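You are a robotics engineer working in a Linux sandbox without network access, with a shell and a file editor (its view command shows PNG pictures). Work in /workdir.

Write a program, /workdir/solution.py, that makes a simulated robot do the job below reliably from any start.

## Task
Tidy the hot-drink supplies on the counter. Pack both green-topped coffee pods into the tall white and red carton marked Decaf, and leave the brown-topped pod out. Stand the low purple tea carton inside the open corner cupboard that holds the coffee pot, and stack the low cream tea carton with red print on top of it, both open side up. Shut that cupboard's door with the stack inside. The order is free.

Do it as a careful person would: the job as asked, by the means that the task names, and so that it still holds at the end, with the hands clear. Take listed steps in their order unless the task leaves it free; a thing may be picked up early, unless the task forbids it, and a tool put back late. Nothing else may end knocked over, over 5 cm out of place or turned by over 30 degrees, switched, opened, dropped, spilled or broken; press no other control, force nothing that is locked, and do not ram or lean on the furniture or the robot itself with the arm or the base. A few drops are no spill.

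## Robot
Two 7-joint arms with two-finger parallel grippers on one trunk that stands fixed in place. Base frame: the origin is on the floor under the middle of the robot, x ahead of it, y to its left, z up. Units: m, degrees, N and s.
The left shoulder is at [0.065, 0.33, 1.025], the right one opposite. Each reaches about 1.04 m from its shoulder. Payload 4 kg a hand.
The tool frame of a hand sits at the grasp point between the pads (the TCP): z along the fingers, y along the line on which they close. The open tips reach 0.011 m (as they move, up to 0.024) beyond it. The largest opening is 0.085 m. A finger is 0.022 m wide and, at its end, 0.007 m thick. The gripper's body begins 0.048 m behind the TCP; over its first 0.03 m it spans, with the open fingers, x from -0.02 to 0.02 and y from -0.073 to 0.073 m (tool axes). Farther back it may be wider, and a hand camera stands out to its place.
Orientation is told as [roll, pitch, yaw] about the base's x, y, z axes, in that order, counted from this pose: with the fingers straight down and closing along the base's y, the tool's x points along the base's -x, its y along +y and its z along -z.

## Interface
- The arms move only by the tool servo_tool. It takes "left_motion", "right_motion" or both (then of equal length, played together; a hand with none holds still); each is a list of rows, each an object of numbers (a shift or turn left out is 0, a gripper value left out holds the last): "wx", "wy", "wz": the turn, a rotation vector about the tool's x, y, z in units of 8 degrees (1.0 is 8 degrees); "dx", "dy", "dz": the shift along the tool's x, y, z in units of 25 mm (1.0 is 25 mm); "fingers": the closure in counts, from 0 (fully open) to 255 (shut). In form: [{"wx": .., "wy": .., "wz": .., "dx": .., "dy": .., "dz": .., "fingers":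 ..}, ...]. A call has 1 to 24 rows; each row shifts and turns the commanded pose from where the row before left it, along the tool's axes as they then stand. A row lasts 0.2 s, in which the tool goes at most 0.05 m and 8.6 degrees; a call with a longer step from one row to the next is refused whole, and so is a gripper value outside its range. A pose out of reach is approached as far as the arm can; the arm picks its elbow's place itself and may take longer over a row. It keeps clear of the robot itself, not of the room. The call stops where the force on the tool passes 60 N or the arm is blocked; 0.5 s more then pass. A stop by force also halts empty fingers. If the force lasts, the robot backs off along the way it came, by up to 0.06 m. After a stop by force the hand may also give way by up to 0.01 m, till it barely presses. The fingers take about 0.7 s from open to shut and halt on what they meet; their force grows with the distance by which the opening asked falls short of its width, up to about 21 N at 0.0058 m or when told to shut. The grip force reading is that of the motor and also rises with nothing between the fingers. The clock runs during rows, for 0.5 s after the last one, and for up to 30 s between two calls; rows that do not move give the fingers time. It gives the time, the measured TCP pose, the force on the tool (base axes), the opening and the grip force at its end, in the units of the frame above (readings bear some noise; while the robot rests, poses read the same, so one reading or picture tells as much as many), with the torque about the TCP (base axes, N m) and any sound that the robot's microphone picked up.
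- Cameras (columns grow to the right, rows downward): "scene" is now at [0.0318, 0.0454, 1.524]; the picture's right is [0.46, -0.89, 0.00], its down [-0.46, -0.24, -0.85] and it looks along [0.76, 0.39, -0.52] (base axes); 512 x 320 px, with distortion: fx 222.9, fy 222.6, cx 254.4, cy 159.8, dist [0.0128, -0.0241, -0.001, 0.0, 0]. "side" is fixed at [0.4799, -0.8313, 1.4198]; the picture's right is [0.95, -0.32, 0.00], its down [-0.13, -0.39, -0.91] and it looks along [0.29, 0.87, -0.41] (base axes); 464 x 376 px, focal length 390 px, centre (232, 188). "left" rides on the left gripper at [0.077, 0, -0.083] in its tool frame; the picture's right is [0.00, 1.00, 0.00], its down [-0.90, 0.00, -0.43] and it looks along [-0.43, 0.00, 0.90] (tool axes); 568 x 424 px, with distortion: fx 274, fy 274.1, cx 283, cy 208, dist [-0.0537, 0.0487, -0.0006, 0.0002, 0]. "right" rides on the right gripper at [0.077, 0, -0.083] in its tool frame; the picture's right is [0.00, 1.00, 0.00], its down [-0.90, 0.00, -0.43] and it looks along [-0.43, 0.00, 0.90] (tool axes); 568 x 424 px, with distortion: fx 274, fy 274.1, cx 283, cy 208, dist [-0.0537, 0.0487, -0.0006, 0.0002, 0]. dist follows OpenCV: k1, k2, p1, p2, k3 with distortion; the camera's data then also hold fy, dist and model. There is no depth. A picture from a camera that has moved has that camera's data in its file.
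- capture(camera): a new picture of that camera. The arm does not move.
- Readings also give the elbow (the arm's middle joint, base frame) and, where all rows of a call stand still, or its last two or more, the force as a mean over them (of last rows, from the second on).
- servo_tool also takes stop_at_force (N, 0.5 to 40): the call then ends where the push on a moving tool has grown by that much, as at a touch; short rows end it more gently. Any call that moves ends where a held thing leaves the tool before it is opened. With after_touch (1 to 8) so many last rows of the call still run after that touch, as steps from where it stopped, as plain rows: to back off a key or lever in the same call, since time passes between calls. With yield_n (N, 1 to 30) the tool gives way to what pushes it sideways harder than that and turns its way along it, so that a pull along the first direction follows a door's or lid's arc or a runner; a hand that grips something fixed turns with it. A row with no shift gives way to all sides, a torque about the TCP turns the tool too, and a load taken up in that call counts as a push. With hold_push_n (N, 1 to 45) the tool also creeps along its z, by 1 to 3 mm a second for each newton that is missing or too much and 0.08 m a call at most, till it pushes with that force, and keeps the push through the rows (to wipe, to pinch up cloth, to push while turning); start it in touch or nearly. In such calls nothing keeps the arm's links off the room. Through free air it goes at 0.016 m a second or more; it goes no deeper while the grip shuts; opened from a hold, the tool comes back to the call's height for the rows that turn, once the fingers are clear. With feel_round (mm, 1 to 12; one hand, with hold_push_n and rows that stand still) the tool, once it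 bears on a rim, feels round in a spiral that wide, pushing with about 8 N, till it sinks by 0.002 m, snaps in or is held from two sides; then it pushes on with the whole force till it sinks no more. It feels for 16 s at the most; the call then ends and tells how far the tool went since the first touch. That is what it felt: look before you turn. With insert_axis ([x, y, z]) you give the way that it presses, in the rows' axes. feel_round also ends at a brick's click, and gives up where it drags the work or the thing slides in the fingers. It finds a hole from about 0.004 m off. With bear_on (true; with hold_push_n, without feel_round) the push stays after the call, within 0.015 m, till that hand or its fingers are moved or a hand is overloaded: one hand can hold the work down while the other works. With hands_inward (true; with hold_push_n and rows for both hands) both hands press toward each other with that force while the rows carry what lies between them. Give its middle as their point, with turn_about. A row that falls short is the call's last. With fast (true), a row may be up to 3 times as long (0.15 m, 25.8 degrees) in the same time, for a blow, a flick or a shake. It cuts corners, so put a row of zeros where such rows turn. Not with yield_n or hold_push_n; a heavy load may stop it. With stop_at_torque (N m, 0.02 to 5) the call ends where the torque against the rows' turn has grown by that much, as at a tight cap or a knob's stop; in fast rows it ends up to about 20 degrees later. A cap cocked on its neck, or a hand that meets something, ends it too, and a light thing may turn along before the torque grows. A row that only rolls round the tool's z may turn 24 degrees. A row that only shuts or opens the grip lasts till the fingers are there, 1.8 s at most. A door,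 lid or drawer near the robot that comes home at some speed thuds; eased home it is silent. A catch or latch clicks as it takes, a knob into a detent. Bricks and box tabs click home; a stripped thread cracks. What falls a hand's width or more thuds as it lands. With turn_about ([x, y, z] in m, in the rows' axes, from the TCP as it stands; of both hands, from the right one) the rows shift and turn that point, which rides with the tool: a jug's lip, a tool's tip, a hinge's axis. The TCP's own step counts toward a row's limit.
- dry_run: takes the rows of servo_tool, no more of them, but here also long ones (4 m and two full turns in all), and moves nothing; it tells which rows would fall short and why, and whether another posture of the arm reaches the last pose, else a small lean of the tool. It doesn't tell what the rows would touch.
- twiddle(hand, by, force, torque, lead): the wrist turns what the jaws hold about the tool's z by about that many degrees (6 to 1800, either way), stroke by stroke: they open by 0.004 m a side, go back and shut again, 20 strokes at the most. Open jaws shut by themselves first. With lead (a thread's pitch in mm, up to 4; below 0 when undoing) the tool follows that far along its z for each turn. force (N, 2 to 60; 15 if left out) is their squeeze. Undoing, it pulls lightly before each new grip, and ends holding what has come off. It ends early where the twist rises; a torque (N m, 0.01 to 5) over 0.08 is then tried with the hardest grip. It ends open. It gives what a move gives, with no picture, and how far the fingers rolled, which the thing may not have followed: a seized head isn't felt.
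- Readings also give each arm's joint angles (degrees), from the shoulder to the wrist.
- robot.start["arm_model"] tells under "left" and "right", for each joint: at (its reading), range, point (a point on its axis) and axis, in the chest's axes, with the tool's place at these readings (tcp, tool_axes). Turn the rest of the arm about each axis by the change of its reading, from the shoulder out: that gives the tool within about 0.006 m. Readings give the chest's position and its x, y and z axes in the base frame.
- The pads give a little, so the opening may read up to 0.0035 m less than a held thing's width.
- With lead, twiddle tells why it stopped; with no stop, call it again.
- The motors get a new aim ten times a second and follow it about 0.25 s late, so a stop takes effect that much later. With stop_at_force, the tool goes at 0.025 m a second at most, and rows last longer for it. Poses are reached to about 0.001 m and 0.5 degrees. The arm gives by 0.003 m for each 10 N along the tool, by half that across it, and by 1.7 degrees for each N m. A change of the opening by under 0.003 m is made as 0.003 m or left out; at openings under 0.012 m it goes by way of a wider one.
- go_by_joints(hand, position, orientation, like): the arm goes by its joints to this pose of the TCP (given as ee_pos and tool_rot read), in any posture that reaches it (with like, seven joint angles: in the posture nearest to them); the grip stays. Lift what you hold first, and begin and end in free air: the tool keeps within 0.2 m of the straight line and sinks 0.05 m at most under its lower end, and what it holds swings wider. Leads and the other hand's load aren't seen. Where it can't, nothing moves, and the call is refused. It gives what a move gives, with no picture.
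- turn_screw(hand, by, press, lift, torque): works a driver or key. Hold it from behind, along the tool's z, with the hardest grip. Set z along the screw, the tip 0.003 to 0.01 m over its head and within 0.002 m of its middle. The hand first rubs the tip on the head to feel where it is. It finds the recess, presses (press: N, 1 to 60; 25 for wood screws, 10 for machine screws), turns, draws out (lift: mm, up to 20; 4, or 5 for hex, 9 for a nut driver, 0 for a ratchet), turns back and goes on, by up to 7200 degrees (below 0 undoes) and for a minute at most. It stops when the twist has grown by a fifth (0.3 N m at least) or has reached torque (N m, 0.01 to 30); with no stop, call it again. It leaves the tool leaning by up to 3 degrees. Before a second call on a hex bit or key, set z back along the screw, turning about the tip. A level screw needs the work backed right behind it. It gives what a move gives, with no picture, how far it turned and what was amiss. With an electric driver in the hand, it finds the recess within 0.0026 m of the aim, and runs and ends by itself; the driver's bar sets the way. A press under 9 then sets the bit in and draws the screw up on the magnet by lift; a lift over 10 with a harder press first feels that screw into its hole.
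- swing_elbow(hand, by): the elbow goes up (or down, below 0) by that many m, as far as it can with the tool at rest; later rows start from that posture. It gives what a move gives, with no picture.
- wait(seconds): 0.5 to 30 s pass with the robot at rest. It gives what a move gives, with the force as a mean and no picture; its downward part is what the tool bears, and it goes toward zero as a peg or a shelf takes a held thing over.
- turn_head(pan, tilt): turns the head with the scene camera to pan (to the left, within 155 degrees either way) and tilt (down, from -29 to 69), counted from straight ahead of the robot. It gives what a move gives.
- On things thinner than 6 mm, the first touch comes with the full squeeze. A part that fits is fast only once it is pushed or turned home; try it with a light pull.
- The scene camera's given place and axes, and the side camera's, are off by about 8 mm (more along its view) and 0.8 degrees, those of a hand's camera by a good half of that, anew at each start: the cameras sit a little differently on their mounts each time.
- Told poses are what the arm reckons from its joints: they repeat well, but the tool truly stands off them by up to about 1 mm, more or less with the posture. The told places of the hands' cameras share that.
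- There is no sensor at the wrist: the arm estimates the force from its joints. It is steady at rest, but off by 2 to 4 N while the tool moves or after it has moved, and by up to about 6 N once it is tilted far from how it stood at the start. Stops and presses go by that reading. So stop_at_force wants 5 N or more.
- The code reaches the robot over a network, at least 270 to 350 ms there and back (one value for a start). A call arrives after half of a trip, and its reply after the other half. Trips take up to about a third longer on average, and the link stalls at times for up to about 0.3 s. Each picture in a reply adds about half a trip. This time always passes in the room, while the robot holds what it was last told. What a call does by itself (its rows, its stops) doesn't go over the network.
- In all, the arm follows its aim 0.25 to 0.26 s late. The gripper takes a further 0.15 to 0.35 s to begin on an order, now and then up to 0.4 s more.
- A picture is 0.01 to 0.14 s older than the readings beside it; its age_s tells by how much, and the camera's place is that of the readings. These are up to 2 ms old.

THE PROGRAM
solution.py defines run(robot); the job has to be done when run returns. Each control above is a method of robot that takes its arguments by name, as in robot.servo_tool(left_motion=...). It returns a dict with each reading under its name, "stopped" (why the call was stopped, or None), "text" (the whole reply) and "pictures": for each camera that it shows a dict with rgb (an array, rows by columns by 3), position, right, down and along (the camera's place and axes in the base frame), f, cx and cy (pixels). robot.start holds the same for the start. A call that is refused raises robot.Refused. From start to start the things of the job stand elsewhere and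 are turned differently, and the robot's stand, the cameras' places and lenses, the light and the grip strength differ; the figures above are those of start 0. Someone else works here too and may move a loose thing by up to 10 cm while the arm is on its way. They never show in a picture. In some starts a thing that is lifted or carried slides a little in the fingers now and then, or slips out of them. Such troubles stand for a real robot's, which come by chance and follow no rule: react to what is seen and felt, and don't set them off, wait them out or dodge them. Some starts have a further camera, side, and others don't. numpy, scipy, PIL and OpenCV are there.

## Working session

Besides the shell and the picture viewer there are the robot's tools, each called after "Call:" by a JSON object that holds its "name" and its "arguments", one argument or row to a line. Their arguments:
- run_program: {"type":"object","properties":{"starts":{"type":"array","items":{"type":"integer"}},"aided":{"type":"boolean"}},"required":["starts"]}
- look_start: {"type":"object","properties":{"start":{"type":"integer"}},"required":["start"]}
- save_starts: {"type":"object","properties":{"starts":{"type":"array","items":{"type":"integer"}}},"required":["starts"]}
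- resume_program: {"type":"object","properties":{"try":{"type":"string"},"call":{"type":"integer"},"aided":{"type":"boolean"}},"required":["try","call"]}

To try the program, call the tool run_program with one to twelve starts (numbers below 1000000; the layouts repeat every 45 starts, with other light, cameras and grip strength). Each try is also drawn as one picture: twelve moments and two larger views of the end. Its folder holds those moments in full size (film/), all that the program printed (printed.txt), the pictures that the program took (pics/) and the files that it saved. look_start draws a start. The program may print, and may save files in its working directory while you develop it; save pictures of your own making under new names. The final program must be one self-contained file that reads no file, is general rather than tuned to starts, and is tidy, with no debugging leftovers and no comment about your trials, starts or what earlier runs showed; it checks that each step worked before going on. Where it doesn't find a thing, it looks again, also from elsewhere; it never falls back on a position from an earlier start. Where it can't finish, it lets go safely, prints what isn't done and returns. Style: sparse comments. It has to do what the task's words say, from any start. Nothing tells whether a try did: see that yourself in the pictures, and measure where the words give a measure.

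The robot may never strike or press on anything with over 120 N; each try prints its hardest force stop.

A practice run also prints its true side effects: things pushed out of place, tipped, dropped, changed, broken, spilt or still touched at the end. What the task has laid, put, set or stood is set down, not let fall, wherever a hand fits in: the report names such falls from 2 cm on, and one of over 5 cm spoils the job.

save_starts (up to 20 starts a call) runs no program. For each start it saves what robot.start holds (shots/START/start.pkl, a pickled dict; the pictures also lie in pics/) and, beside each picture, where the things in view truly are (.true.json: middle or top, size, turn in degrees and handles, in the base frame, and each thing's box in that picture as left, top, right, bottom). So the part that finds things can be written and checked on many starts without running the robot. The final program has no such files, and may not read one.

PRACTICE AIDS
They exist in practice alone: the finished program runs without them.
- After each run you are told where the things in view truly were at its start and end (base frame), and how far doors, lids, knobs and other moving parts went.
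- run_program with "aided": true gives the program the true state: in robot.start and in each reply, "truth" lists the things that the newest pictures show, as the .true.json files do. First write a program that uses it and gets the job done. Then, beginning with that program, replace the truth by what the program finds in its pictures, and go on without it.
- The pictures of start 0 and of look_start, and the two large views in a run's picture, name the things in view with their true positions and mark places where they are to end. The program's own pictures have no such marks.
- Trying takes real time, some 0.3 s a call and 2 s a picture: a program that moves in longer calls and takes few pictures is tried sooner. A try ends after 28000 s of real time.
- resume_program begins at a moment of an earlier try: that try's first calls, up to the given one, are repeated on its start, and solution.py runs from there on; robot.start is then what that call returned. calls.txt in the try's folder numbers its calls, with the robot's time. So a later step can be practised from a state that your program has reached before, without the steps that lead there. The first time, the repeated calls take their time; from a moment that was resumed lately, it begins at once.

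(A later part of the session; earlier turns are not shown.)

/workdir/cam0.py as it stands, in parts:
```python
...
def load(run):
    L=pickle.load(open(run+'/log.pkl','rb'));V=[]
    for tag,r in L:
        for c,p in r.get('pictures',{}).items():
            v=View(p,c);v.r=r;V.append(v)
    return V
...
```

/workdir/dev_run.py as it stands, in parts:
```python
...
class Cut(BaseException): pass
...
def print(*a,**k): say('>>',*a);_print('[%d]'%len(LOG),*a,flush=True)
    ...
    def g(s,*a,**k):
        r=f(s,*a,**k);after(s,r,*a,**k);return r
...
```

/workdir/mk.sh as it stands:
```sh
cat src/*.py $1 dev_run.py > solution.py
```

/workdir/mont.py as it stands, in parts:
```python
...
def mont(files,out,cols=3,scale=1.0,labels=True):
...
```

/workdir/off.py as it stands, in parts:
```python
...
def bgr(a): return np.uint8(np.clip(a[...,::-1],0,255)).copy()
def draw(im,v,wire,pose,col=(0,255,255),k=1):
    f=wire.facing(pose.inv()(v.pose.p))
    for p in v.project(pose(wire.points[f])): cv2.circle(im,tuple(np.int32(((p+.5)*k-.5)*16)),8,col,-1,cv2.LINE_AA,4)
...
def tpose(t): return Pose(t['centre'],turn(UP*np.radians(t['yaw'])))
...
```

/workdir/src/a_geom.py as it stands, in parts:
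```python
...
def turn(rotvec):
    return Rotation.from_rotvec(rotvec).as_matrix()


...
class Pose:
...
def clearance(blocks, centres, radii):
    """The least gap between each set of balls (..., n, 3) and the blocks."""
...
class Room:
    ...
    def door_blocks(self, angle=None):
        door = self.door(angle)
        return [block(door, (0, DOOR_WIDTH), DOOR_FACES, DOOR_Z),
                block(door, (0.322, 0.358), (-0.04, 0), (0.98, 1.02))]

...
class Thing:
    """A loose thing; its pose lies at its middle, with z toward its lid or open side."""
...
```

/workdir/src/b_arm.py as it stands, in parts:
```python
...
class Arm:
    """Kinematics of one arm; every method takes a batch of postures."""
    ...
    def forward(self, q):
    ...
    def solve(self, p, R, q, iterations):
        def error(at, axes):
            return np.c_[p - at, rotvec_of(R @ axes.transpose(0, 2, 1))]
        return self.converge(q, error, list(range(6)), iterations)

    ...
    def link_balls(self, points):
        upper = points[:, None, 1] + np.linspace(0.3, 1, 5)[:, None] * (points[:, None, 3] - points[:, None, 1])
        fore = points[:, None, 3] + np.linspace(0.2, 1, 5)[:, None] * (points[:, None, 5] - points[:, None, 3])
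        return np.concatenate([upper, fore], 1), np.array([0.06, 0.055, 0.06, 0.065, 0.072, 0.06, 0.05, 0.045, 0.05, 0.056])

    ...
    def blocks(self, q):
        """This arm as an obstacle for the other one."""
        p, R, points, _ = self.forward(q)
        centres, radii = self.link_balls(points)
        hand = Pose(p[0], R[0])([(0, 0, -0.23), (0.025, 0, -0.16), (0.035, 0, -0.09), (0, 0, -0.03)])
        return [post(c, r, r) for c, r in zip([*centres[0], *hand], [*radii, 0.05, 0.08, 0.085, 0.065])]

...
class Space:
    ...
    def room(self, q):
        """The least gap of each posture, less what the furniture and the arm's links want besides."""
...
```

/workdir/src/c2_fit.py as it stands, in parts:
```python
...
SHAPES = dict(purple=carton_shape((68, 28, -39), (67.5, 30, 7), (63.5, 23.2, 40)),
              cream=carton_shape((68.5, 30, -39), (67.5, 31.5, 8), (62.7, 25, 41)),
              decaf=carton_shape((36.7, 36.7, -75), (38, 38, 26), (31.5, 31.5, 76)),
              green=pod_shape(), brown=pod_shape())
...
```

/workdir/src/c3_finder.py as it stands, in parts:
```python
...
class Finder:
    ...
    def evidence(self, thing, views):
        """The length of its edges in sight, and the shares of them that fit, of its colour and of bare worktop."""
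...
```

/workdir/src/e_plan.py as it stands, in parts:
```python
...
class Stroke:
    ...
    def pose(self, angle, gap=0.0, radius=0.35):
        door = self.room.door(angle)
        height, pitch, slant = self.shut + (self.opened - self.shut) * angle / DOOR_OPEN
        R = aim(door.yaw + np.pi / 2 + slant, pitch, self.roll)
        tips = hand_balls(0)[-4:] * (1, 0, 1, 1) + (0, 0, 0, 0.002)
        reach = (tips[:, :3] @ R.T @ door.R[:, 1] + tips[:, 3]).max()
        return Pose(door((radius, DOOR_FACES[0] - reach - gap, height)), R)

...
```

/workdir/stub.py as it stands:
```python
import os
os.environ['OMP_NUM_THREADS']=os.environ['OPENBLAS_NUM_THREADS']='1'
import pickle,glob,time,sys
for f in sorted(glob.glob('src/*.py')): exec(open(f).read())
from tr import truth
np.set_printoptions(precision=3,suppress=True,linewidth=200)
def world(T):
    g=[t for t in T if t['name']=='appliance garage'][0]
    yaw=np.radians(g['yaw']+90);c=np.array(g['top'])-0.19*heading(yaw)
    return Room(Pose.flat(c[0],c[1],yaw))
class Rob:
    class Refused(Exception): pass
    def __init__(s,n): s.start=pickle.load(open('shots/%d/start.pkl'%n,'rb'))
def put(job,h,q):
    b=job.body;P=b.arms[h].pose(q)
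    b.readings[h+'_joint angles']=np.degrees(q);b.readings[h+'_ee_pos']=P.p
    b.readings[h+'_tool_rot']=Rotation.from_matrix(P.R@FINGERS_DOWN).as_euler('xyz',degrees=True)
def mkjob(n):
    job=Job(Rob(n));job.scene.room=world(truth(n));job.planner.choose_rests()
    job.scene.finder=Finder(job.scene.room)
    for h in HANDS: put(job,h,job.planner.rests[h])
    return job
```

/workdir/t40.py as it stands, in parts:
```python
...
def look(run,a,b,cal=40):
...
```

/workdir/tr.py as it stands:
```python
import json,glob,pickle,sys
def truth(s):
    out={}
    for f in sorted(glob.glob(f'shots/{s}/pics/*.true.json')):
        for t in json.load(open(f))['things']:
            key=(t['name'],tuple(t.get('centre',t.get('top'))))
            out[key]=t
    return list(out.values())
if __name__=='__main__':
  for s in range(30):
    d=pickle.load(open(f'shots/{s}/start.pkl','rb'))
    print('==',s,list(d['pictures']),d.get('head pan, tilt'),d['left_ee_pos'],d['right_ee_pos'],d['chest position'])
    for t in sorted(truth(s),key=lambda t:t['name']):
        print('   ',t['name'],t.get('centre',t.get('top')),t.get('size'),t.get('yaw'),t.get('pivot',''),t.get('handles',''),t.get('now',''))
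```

View /workdir/v/m.png

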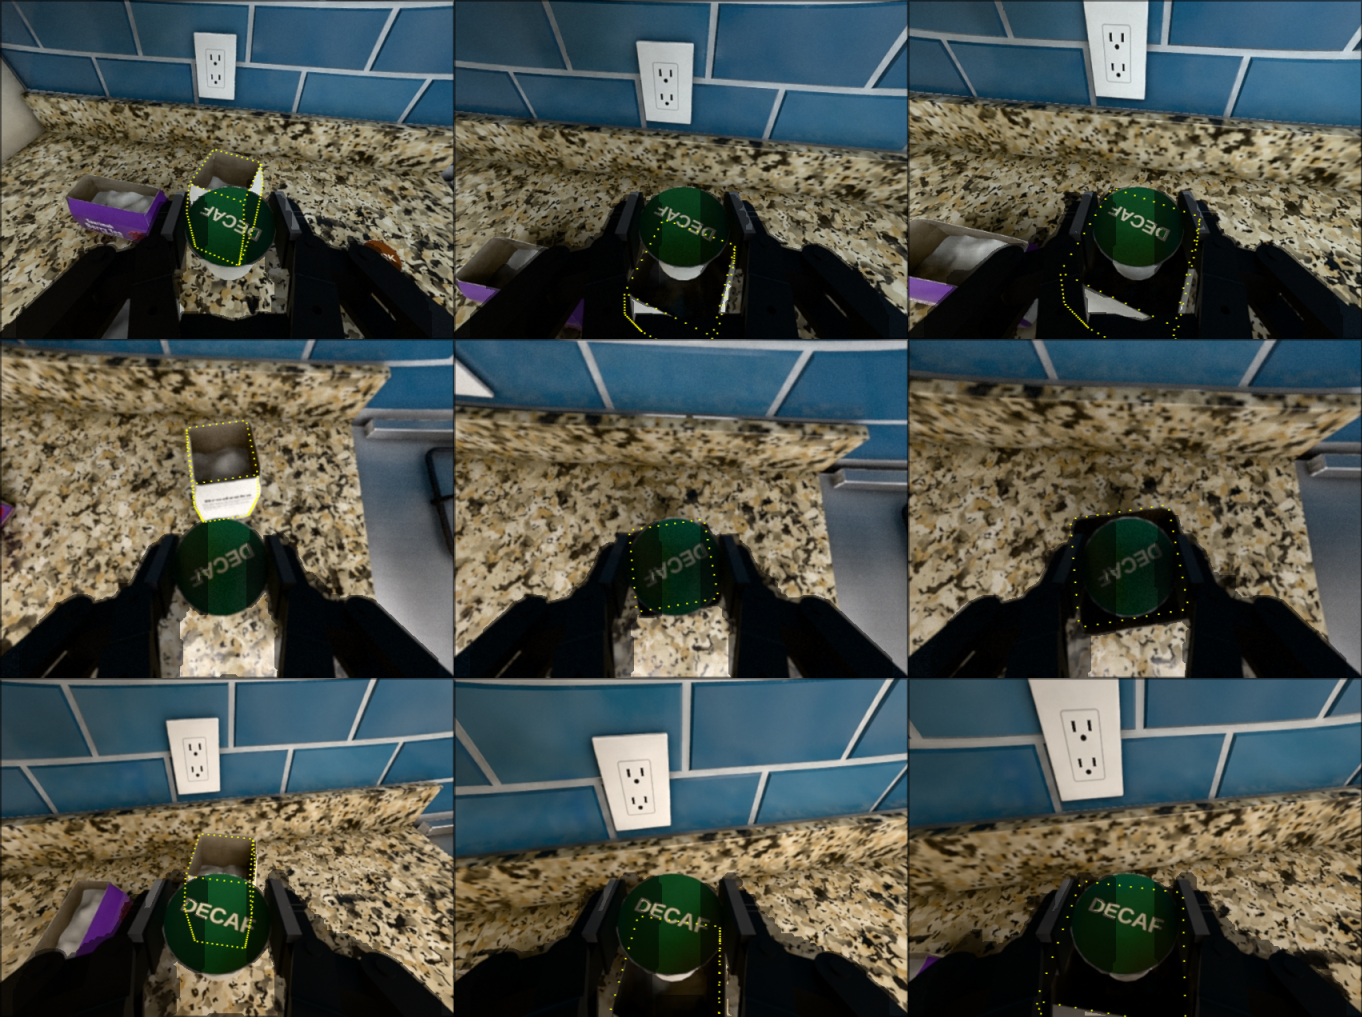

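```bash
cd /workdir; sh mk.sh && python3 -c "import solution"
```

```text
(no output)
```

Call:
{"name": "run_program", "arguments": {
  "starts": [62,63,64,65,66,67],
  "aided": true
}}

```text
start 62: the program ran to its end; ended at 562 s after 235 calls; force stops 0; side effects: none; picture: runs/024_start62/film.png
truly, at the start (base frame, m): decaf coffee pod middle [0.564, -0.215, 0.91], turned -89.0 degrees; coffee pod box middle [0.692, -0.041, 0.965], turned -150.0 degrees; decaf coffee pod middle [0.533, -0.284, 0.91], turned 25.0 degrees; tea box middle [0.906, 0.161, 0.929], turned 83.0 degrees; appliance garage top [0.757, 0.824, 0.91], turned -45.0 degrees; tea box middle [0.684, 0.166, 0.929], turned -96.0 degrees; appliance garage door middle [0.338, 0.685, 1.098], turned to 95.0 degrees (shut 0.0, open 95.0)
truly, at the end (base frame, m): decaf coffee pod middle [0.695, -0.044, 0.913], turned 5.0 degrees; coffee pod box middle [0.692, -0.041, 0.965], turned -150.0 degrees; decaf coffee pod middle [0.7, -0.037, 0.953], turned 65.0 degrees; tea box middle [0.738, 0.73, 0.947], turned -148.0 degrees; appliance garage top [0.757, 0.824, 0.91], turned -45.0 degrees; tea box middle [0.735, 0.73, 1.028], turned -148.0 degrees; appliance garage door middle [0.616, 0.683, 1.098], turned to -0.0 degrees (shut 0.0, open 95.0); microwave start button middle [0.326, 0.647, 1.385], slid to -0.0 (shut 0.0, open 0.002); microwave stop button middle [0.282, 0.647, 1.385], slid to -0.0 (shut 0.0, open 0.002)
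truly, parts that move: appliance garage door turns from 0 (shut) to 95 (open) degrees: 95 at the start, -0 to 95 on the way, -0 at the end; utensil cabinet top drawer slides from 0 (shut) to 390 (open) mm: 0 at the start, 0 to 0 on the way, 0 at the end; gas range front left knob turns from 0 (shut) to 160 (open) degrees: 0 at the start, 0 to 0 on the way, 0 at the end; corner cabinet drawer slides from 0 (shut) to 380 (open) mm: 0 at the start, 0 to 0 on the way, 0 at the end; microwave start button slides from 0 (shut) to 2 (open) mm: -0 at the start, -0 to -0 on the way, -0 at the end; microwave stop button slides from 0 (shut) to 2 (open) mm: -0 at the start, -0 to -0 on the way, -0 at the end
[83] the left arm was stopped in row 5 (left hand): the held thing left the tool; the commanded pose is now the measured one
[235] Done.

start 63: the program ran to its end; ended at 449 s after 184 calls; force stops 0; side effects: none; picture: runs/024_start63/film.png
truly, at the start (base frame, m): decaf coffee pod middle [0.572, -0.005, 0.91], turned -113.0 degrees; coffee pod box middle [0.824, -0.124, 0.965], turned 61.0 degrees; decaf coffee pod middle [0.692, -0.35, 0.91], turned 60.0 degrees; tea box middle [0.883, 0.136, 0.929], turned -142.0 degrees; appliance garage top [0.757, 0.774, 0.91], turned -45.0 degrees; tea box middle [0.69, 0.118, 0.929], turned 14.0 degrees; appliance garage door middle [0.338, 0.635, 1.098], turned to 95.0 degrees (shut 0.0, open 95.0); microwave start button middle [0.326, 0.597, 1.385], slid to -0.0 (shut 0.0, open 0.002); microwave time dial middle [0.304, 0.588, 1.507], turned to 0.0 degrees (shut 0.0, open 330.0)
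truly, at the end (base frame, m): decaf coffee pod middle [0.821, -0.134, 0.913], turned -144.0 degrees; coffee pod box middle [0.824, -0.124, 0.965], turned 61.0 degrees; decaf coffee pod middle [0.827, -0.135, 0.952], turned 133.0 degrees; tea box middle [0.734, 0.677, 0.947], turned -135.0 degrees; appliance garage top [0.757, 0.774, 0.91], turned -45.0 degrees; tea box middle [0.734, 0.676, 1.028], turned 45.0 degrees; appliance garage door middle [0.616, 0.633, 1.098], turned to -0.0 degrees (shut 0.0, open 95.0); microwave start button middle [0.326, 0.597, 1.385], slid to -0.0 (shut 0.0, open 0.002); microwave time dial middle [0.304, 0.588, 1.507], turned to 0.0 degrees (shut 0.0, open 330.0)
truly, parts that move: appliance garage door turns from 0 (shut) to 95 (open) degrees: 95 at the start, -0 to 95 on the way, -0 at the end; microwave start button slides from 0 (shut) to 2 (open) mm: -0 at the start, -0 to -0 on the way, -0 at the end; microwave time dial turns from 0 (shut) to 330 (open) degrees: 0 at the start, 0 to 0 on the way, 0 at the end; utensil cabinet top drawer slides from 0 (shut) to 390 (open) mm: 0 at the start, 0 to 0 on the way, 0 at the end; gas range front left knob turns from 0 (shut) to 160 (open) degrees: 0 at the start, 0 to 0 on the way, 0 at the end; corner cabinet drawer slides from 0 (shut) to 380 (open) mm: 0 at the start, 0 to 0 on the way, 0 at the end; utensil cabinet middle drawer slides from 0 (shut) to 390 (open) mm: 0 at the start, 0 to 0 on the way, 0 at the end; gas range back left knob turns from 0 (shut) to 160 (open) degrees: 0 at the start, 0 to 0 on the way, 0 at the end
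[184] Done.

start 64: the program ran to its end; ended at 717 s after 279 calls; force stops 0; side effects: none; picture: runs/024_start64/film.png
truly, at the start (base frame, m): decaf coffee pod middle [0.672, 0.093, 0.91], turned -41.0 degrees; coffee pod box middle [0.962, 0.078, 0.965], turned 63.0 degrees; decaf coffee pod middle [0.732, 0.186, 0.91], turned -148.0 degrees; tea box middle [0.897, 0.26, 0.929], turned -7.0 degrees; appliance garage top [0.807, 0.824, 0.91], turned -45.0 degrees; tea box middle [0.593, 0.226, 0.929], turned 166.0 degrees; appliance garage door middle [0.388, 0.685, 1.098], turned to 95.0 degrees (shut 0.0, open 95.0); microwave start button middle [0.376, 0.647, 1.385], slid to -0.0 (shut 0.0, open 0.002)
truly, at the end (base frame, m): decaf coffee pod middle [0.958, 0.092, 0.953], turned -145.0 degrees; coffee pod box middle [0.962, 0.078, 0.965], turned 63.0 degrees; decaf coffee pod middle [0.951, 0.071, 0.913], turned -176.0 degrees; tea box middle [0.782, 0.729, 0.947], turned 45.0 degrees; appliance garage top [0.807, 0.824, 0.91], turned -45.0 degrees; tea box middle [0.782, 0.727, 1.028], turned -135.0 degrees; appliance garage door middle [0.666, 0.683, 1.098], turned to -0.0 degrees (shut 0.0, open 95.0); microwave start button middle [0.376, 0.647, 1.385], slid to -0.0 (shut 0.0, open 0.002)
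truly, parts that move: appliance garage door turns from 0 (shut) to 95 (open) degrees: 95 at the start, -0 to 95 on the way, -0 at the end; microwave start button slides from 0 (shut) to 2 (open) mm: -0 at the start, -0 to -0 on the way, -0 at the end; utensil cabinet top drawer slides from 0 (shut) to 390 (open) mm: 0 at the start, 0 to 0 on the way, 0 at the end; gas range front left knob turns from 0 (shut) to 160 (open) degrees: 0 at the start, 0 to 0 on the way, 0 at the end; corner cabinet drawer slides from 0 (shut) to 380 (open) mm: 0 at the start, 0 to 0 on the way, 0 at the end; utensil cabinet middle drawer slides from 0 (shut) to 390 (open) mm: 0 at the start, 0 to 0 on the way, 0 at the end
[38] the left arm was stopped in row 15 (left hand): the held thing left the tool; the commanded pose is now the measured one
[106] the decaf carton is no longer where it was
[172] the left arm was stopped in row 8 (left hand): the held thing left the tool; the commanded pose is now the measured one
[279] Done.

start 65: the program ran to its end; ended at 457 s after 166 calls; force stops 0; side effects: none; picture: runs/024_start65/film.png
truly, at the start (base frame, m): decaf coffee pod middle [0.575, -0.173, 0.91], turned -161.0 degrees; coffee pod box middle [0.815, -0.139, 0.965], turned -115.0 degrees; decaf coffee pod middle [0.688, -0.082, 0.91], turned -63.0 degrees; tea box middle [0.944, 0.189, 0.929], turned -173.0 degrees; appliance garage top [0.807, 0.774, 0.91], turned -45.0 degrees; tea box middle [0.707, 0.0, 0.929], turned 178.0 degrees; appliance garage door middle [0.388, 0.635, 1.098], turned to 95.0 degrees (shut 0.0, open 95.0); microwave stop button middle [0.332, 0.597, 1.385], slid to -0.0 (shut 0.0, open 0.002); microwave start button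 middle [0.376, 0.597, 1.385], slid to -0.0 (shut 0.0, open 0.002)
truly, at the end (base frame, m): decaf coffee pod middle [0.806, -0.141, 0.913], turned -75.0 degrees; coffee pod box middle [0.815, -0.139, 0.965], turned -115.0 degrees; decaf coffee pod middle [0.829, -0.133, 0.953], turned -93.0 degrees; tea box middle [0.784, 0.674, 0.947], turned -136.0 degrees; appliance garage top [0.807, 0.774, 0.91], turned -45.0 degrees; tea box middle [0.783, 0.675, 1.028], turned -135.0 degrees; appliance garage door middle [0.666, 0.633, 1.098], turned to -0.0 degrees (shut 0.0, open 95.0); microwave stop button middle [0.332, 0.597, 1.385], slid to -0.0 (shut 0.0, open 0.002); microwave door middle [0.074, 0.613, 1.5], turned to -0.0 degrees (shut 0.0, open 100.0)
truly, parts that move: appliance garage door turns from 0 (shut) to 95 (open) degrees: 95 at the start, -0 to 95 on the way, -0 at the end; microwave stop button slides from 0 (shut) to 2 (open) mm: -0 at the start, -0 to -0 on the way, -0 at the end; microwave start button slides from 0 (shut) to 2 (open) mm: -0 at the start, -0 to -0 on the way, -0 at the end; utensil cabinet top drawer slides from 0 (shut) to 390 (open) mm: 0 at the start, 0 to 0 on the way, 0 at the end; microwave door turns from 0 (shut) to 100 (open) degrees: 0 at the start, 0 to 0 on the way, -0 at the end; corner cabinet drawer slides from 0 (shut) to 380 (open) mm: 0 at the start, 0 to 0 on the way, 0 at the end; gas range front left knob turns from 0 (shut) to 160 (open) degrees: 0 at the start, 0 to 0 on the way, 0 at the end; utensil cabinet middle drawer slides from 0 (shut) to 390 (open) mm: 0 at the start, 0 to 0 on the way, 0 at the end
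[121] the left arm was stopped in row 16 (left hand): the arm was blocked (upper arm on something outside); the commanded pose is now the measured one
[166] Done.

start 66: the program ran to its end; ended at 627 s after 231 calls; force stops 0; side effects: none; picture: runs/024_start66/film.png
truly, at the start (base frame, m): decaf coffee pod middle [0.579, 0.172, 0.91], turned -145.0 degrees; coffee pod box middle [0.885, 0.064, 0.965], turned 149.0 degrees; decaf coffee pod middle [0.62, 0.094, 0.91], turned 167.0 degrees; tea box middle [0.853, 0.277, 0.929], turned -169.0 degrees; appliance garage top [0.807, 0.824, 0.91], turned -45.0 degrees; tea box middle [0.648, 0.268, 0.929], turned 173.0 degrees; appliance garage door middle [0.388, 0.685, 1.098], turned to 95.0 degrees (shut 0.0, open 95.0); microwave stop button middle [0.332, 0.647, 1.385], slid to -0.0 (shut 0.0, open 0.002); microwave start button middle [0.376, 0.647, 1.385], slid to -0.0 (shut 0.0, open 0.002); microwave time dial middle [0.354, 0.638, 1.507], turned to 0.0 degrees (shut 0.0, open 330.0)
truly, at the end (base frame, m): decaf coffee pod middle [0.882, 0.077, 0.953], turned 138.0 degrees; coffee pod box middle [0.885, 0.064, 0.965], turned 149.0 degrees; decaf coffee pod middle [0.874, 0.067, 0.913], turned -149.0 degrees; tea box middle [0.785, 0.73, 0.947], turned -123.0 degrees; tea box middle [0.785, 0.729, 1.028], turned -124.0 degrees; appliance garage door middle [0.666, 0.683, 1.098], turned to -0.0 degrees (shut 0.0, open 95.0); microwave stop button middle [0.332, 0.647, 1.385], slid to -0.0 (shut 0.0, open 0.002); microwave start button middle [0.376, 0.647, 1.385], slid to -0.0 (shut 0.0, open 0.002); microwave time dial middle [0.354, 0.638, 1.507], turned to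 0.0 degrees (shut 0.0, open 330.0)
truly, parts that move: appliance garage door turns from 0 (shut) to 95 (open) degrees: 95 at the start, -0 to 95 on the way, -0 at the end; microwave stop button slides from 0 (shut) to 2 (open) mm: -0 at the start, -0 to -0 on the way, -0 at the end; microwave start button slides from 0 (shut) to 2 (open) mm: -0 at the start, -0 to -0 on the way, -0 at the end; microwave time dial turns from 0 (shut) to 330 (open) degrees: 0 at the start, 0 to 0 on the way, 0 at the end; corner cabinet drawer slides from 0 (shut) to 380 (open) mm: 0 at the start, 0 to 0 on the way, 0 at the end; utensil cabinet top drawer slides from 0 (shut) to 390 (open) mm: 0 at the start, 0 to 0 on the way, 0 at the end; gas range front left knob turns from 0 (shut) to 160 (open) degrees: 0 at the start, 0 to 0 on the way, 0 at the end; utensil cabinet middle drawer slides from 0 (shut) to 390 (open) mm: 0 at the start, 0 to 0 on the way, 0 at the end
[81] the left hand was stopped in row 5 (left hand): the held thing left the tool; the commanded pose is now the measured one
[143] the left arm was stopped in row 5 (left hand): the held thing left the tool; the commanded pose is now the measured one
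[231] Done.

start 67: the program ran to its end; ended at 406 s after 158 calls; force stops 0; side effects: none; picture: runs/024_start67/film.png
truly, at the start (base frame, m): decaf coffee pod middle [0.688, -0.044, 0.91], turned 135.0 degrees; coffee pod box middle [0.873, -0.131, 0.965], turned 60.0 degrees; decaf coffee pod middle [0.52, -0.117, 0.91], turned 22.0 degrees; tea box middle [0.886, 0.047, 0.929], turned -19.0 degrees; appliance garage top [0.757, 0.824, 0.91], turned -45.0 degrees; tea box middle [0.634, 0.125, 0.929], turned -139.0 degrees; appliance garage door middle [0.338, 0.685, 1.098], turned to 95.0 degrees (shut 0.0, open 95.0); microwave time dial middle [0.304, 0.638, 1.507], turned to 0.0 degrees (shut 0.0, open 330.0)
truly, at the end (base frame, m): decaf coffee pod middle [0.862, -0.129, 0.913], turned 154.0 degrees; coffee pod box middle [0.873, -0.131, 0.965], turned 60.0 degrees; decaf coffee pod middle [0.861, -0.138, 0.953], turned 46.0 degrees; tea box middle [0.736, 0.731, 0.947], turned 45.0 degrees; appliance garage top [0.757, 0.824, 0.91], turned -45.0 degrees; tea box middle [0.735, 0.731, 1.028], turned -135.0 degrees; appliance garage door middle [0.616, 0.683, 1.098], turned to -0.0 degrees (shut 0.0, open 95.0); microwave start button middle [0.326, 0.647, 1.385], slid to -0.0 (shut 0.0, open 0.002); microwave stop button middle [0.282, 0.647, 1.385], slid to -0.0 (shut 0.0, open 0.002); microwave time dial middle [0.304, 0.638, 1.507], turned to 0.0 degrees (shut 0.0, open 330.0)
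truly, parts that move: appliance garage door turns from 0 (shut) to 95 (open) degrees: 95 at the start, -0 to 95 on the way, -0 at the end; microwave time dial turns from 0 (shut) to 330 (open) degrees: 0 at the start, 0 to 0 on the way, 0 at the end; utensil cabinet top drawer slides from 0 (shut) to 390 (open) mm: 0 at the start, 0 to 0 on the way, 0 at the end; corner cabinet drawer slides from 0 (shut) to 380 (open) mm: 0 at the start, 0 to 0 on the way, 0 at the end; utensil cabinet middle drawer slides from 0 (shut) to 390 (open) mm: 0 at the start, 0 to 0 on the way, 0 at the end; gas range front left knob turns from 0 (shut) to 160 (open) degrees: 0 at the start, 0 to 0 on the way, 0 at the end; microwave door turns from 0 (shut) to 100 (open) degrees: 0 at the start, 0 to 0 on the way, 0 at the end; microwave turntable turns from 0 (shut) to 90 (open) degrees: 0 at the start, 0 to 0 on the way, 0 at the end
[158] Done.
```

```bash
cd /workdir; cat lg.py; sed -n '/^\[10[0-9] /,/^\[14[0-9] /p' runs/024_start65/log.txt | cut -c1-220 | tail -22; python3 lg.py runs/024_start65 114-124 | cut -c1-260; echo; sed -n '/^\[8[0-9] /,/^\[14[0-9] /p' runs/024_start64/log.txt | cut -c1-200 | head -24
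```

```text
import pickle,sys,numpy as np
np.set_printoptions(precision=3,suppress=True,linewidth=220)
L=pickle.load(open(sys.argv[1]+'/log.pkl','rb'))
name=sys.argv[3] if len(sys.argv)>3 else None
for rg in sys.argv[2].split(','):
  a,b=map(int,rg.split('-'));print('--')
  for i,(c,r) in list(enumerate(L))[a:b]:
    A=r['args'];h=A.get('hand') or A.get('camera') or ('left' if 'left_motion' in A else 'right')
    s=f"{i} {c[:5]} {h[0]} t={r.get('t',0):.0f}"
    if c!='capture' and h+'_ee_pos' in r: s+=f" {np.array(r[h+'_ee_pos'])} F{r[h+'_force']} op{r[h+'_opening']} g{r[h+'_finger_force']} {(r['stopped'] or '')[-70:][:40]}"
    m=A.get(h+'_motion')
    if m: s+=' n%d'%len(m)+(' f%d'%m[0]['fingers'] if 'fingers' in m[0] else '')
    if 'like' in A: s+=' dq%.0f'%abs(np.array(A['like'])-r[h+'_joint angles']).max()+' '+str(np.round(r[h+'_joint angles']))
    if name:
        T=r.get('truth') or [];T=T['things'] if isinstance(T,dict) else T
        P=np.array(r.get(h+'_ee_pos',[0,0,0]));T=[t for t in T if name in t['name']]
        if T and c!='capture':
            t=min(T,key=lambda t:np.linalg.norm(P-t['centre']));s+=' '+str((t['centre'],t.get('yaw'),t.get('tilt')))
    print(s)
[100 t261 r500]    follow cream m8.2 e[ 0 -2  0]-0 
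[102 t265 r506]    follow cream m4.6 e[ 0 -2  0]-0 
[104 t269 r512]    squeeze 0.0643 20.5
[106 t271 r518]    hold s0.48 e[ 0 -2  0]0 F20 slid 1 turned 0
[109 t280 r537]    hold s0.42 e[ 1 -1 -1]0 F20 slid 1 turned 0
[111 t284 r546]    hold s0.46 e[ 1 -1  0]-0 F20 slid 2 turned 0
[112 t288 r554]    follow purple m6.7 e[ 0 -1  2]1 
[114 t292 r566]    hold s0.46 e[ 1 -2 -1]1 F19 slid 2 turned 0
[116 t298 r577]    descend -1
[120 t305 r591]    follow cream m8.0 e[ 2 -2 -1]-1 
[121 t311 r600] >> the left arm was stopped in row 16 (left hand): the arm was blocked (upper arm on something outside); the commanded pose is now the measured one
[143 t367 r691] stock 9 views; purple [0.27 0.4  0.95] e[ 0 -1  2]1; cream [0.27 0.4  1.03] e[ 1 -1 -1]-0; decaf [ 0.31 -0.41  0.96] e[ 0 -2  0]-0; brown [ 0.35 -0.52  0.91] e[-1 -2  0]
--
114 servo l t=295 [0.749 0.638 1.068] F[-0.4, -0.5, -3.9] op0.0643 g19.8  n1
115 servo l t=298 [0.748 0.64  1.039] F[1.7, 0.1, -1.3] op0.0643 g20.5 ommanded pose now lies on the row's line n15
116 servo l t=299 [0.749 0.64  1.039] F[0.9, -0.5, -1.0] op0.0853 g0.1  n1 f0
117 servo l t=302 [0.734 0.625 1.104] F[1.3, -1.0, -1.7] op0.0853 g0.0  n5
118 servo l t=305 [0.613 0.506 1.106] F[0.8, 0.0, -1.7] op0.0853 g0.2  n12
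119 captu l t=0
120 servo l t=311 [0.549 0.269 1.12 ] F[0.9, 1.4, 0.5] op0.0853 g0.0  arm on something outside); the commande n16
121 servo l t=317 [0.31  0.33  1.301] F[2.6, 0.9, -0.4] op0.0853 g0.0  n22
122 servo r t=322 [ 0.541 -0.011  1.182] F[-0.1, 0.2, 0.8] op0.0624 g0.2  n24
123 servo r t=325 [0.502 0.139 1.11 ] F[0.2, -0.1, -0.6] op0.0624 g0.0  n8

[81 t242 r449]    descend None
[82 t242 r450]    hold s0.47 e[-2  0  1] F18 slid 1 turned 0
[82 t242 r451]    low merit decaf 0.2 e[ 1 -1  0]-1
[82 t242 r451]    follow decaf m0.2 e[ 1 -1  0]-1 
[83 t245 r455]    heard thud
[86 t249 r463]    follow decaf m5.0 e[ 0 -1  0]-0 
[86 t249 r464] move green pod IntoDecaf right 20 0.078 0.48
[89 t255 r472]    follow green m8.9 e[-2 -1  0] 
[91 t257 r476]    follow green m8.5 e[-2 -1  0] 
[93 t261 r482]    follow green m7.6 e[-2 -1  0] 
[95 t265 r488]    squeeze 0.0483 18.4
[97 t267 r494]    hold s0.47 e[-2 -1  1] F18 slid 1 turned 0
[99 t272 r505]    hold s0.37 e[-1 -1  1] F18 slid 1 turned 0
[99 t272 r506]    follow decaf m1.5 e[ 0 -1  0]-1 
[101 t276 r514]    hold s0.46 e[-2 -2  1] F18 slid 1 turned 0
[101 t276 r514]    low merit decaf 1.0 e[ 0 -1  0]-1
[101 t276 r514]    follow decaf m1.0 e[ 0 -1  0]-1 
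[103 t281 r524]    descend None
[104 t281 r525]    hold s0.45 e[-1 -2  1] F18 slid 1 turned 0
[104 t281 r526]    low merit decaf -1.1 e[ 0 -1  0]-1
[106 t287 r537] >> the decaf carton is no longer where it was
[109 t296 r558]    descend 1
[137 t371 r689] stock 9 views; purple [ 0.39 -0.07  0.93] e[-1 -1  0]0; cream [ 0.09 -0.1   0.93] e[ 0 -1  0]1; brown [ 0.25 -0.34  0.91] e[ 0 -1  0]; decaf [ 0.46 -0.25  0.96] e[-1 -1  0]-1; green [ 
[137 t371 r690] move green pod IntoDecaf left 20 0.078 0.53
```

```bash
cd /workdir; cat > t43.py <<'EOF'
from stub import *
import gc
run,i=sys.argv[1],int(sys.argv[2]);n=int(run.split('start')[-1])%45
L=pickle.load(open(run+'/log.pkl','rb'));S=pickle.load(open(run+'/start.pkl','rb'));last=dict(S)
for c,r in L[:i]: last.update(r)
c,r=L[i];A=r['args'];h='left' if 'left_motion' in A else 'right';arm=Arm(S,h);room=world(truth(n))
q=np.radians(last[h+'_joint angles']);P=arm.pose(q);B=room.blocks()+room.door_blocks()
def rep(q):
    p,R,pts,_=arm.forward(q);l,lr=arm.link_balls(pts);g=np.array([[clearance([b],l[:,k:k+1],lr[k])[0] for b in B] for k in range(10)]);k,b=np.unravel_index(g.argmin(),g.shape)
    return np.degrees(q).round(),'elbow',pts[0,3],'ball',k,l[0,k],'block',b,'%.3f'%g.min()
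print(*rep(q))
for k,row in enumerate(A[h+'_motion']):
    P=P*Pose(0.025*np.array([row['dx'],row['dy'],row['dz']]),turn(np.radians(8*np.array([row['wx'],row['wy'],row['wz']]))))
    q=arm.solve(P.p,P.R,q,3)[0][0]
    if k%2: print(k+1,P.p,*rep(q))
print('actual',r[h+'_ee_pos'],*rep(np.radians(r[h+'_joint angles'])),r[h+'_elbow']);print(r['text'][:600])
EOF
python3 t43.py runs/024_start65 120; cat > t42.py <<'EOF'
from t40 import *
ims=[]
for run,cs in (('runs/024_start64',(98,100,103)),):
    s,W=look(run,min(cs),max(cs)+1)
    t=[t for v in W for t in v.T if t['name']=='coffee pod box'][0]
    d=Thing('decaf',tpose(t))
    for v in W:
        im=bgr(v.rgb);im[v.clear==0]//=2;draw(im,v,SHAPES['decaf'],d.pose);ims.append(im)
        print(s.finder.evidence(d,[v]))
mont(ims,'v/m.png',3,0.8)
EOF
python3 t42.py
```

```text
[  18.   14.   21.  109.   73.   33. -100.] elbow [0.157 0.304 1.433] ball 6 [0.264 0.311 1.368] block 14 0.156
2 [0.635 0.48  1.124] [  18.   11.   21.  110.   80.   25. -100.] elbow [0.143 0.31  1.437] ball 6 [0.251 0.317 1.373] block 14 0.152
4 [0.649 0.447 1.138] [  17.    9.   21.  111.   87.   17. -101.] elbow [0.128 0.315 1.44 ] ball 7 [0.291 0.327 1.346] block 14 0.144
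6 [0.652 0.411 1.146] [  16.    7.   21.  112.   93.    8. -100.] elbow [0.113 0.321 1.442] ball 7 [0.277 0.334 1.351] block 14 0.136
8 [0.645 0.373 1.148] [ 15.   5.  21. 114.  97.  -1. -98.] elbow [0.098 0.326 1.444] ball 8 [0.319 0.345 1.325] block 14 0.126
10 [0.627 0.335 1.144] [  16.    3.   22.  115.  108.  -11. -102.] elbow [0.083 0.33  1.445] ball 8 [0.305 0.352 1.329] block 14 0.116
12 [0.6   0.303 1.135] [  15.    1.   23.  116.  114.  -20. -102.] elbow [0.069 0.334 1.446] ball 8 [0.292 0.358 1.333] block 14 0.106
14 [0.567 0.278 1.123] [  15.   -1.   23.  117.  120.  -28. -102.] elbow [0.056 0.337 1.446] ball 8 [0.28  0.365 1.335] block 14 0.098
16 [0.53  0.259 1.11 ] [  14.   -3.   24.  118.  125.  -36. -102.] elbow [0.045 0.34  1.445] ball 8 [0.27  0.37  1.336] block 14 0.091
actual [0.5495, 0.2693, 1.1198] [ -84.   30. -103.  115.   39.   22.  -10.] elbow [0.07  0.532 1.394] ball 4 [0.07  0.532 1.394] block 11 -0.010 [0.0699, 0.5331, 1.3939]
t: 311.2
left_ee_pos: [0.5495, 0.2693, 1.1198]
left_tool_rot: [-1.3, 52.1, 152.5]
left_force: [0.9, 1.4, 0.5]
left_moment: [-0.24, 0.24, -0.15]
left_opening: 0.0853
left_finger_force: 0.0
left_joint angles: [-83.5, 29.6, -102.6, 115.4, 38.7, 22.2, -9.5]
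left_elbow: [0.0699, 0.5331, 1.3939]
right_ee_pos: [0.3098, -0.4192, 1.3011]
right_tool_rot: [0.1, 24.7, 180.0]
right_force: [-0.7, -0.3, -0.2]
right_moment: [0.02, -0.02, -0.01]
right_opening: 0.0624
right_finger_force: 0.0
right_joint angles: [24.3, -22.9, 25.0, 78.2, 9.2, 97.6, 4.2]
right_elbow: [-0.0851, -0.4021, 1.413]
left joints allow a 
(np.float64(446.24348067344954), np.float64(0.1254168694847998), np.float64(0.0), np.float64(0.0))
(np.float64(131.82262647099662), np.float64(0.0010862514417647056), None, np.float64(0.0))
(np.float64(112.0), np.float64(0.06751202002505931), None, np.float64(0.0))
```

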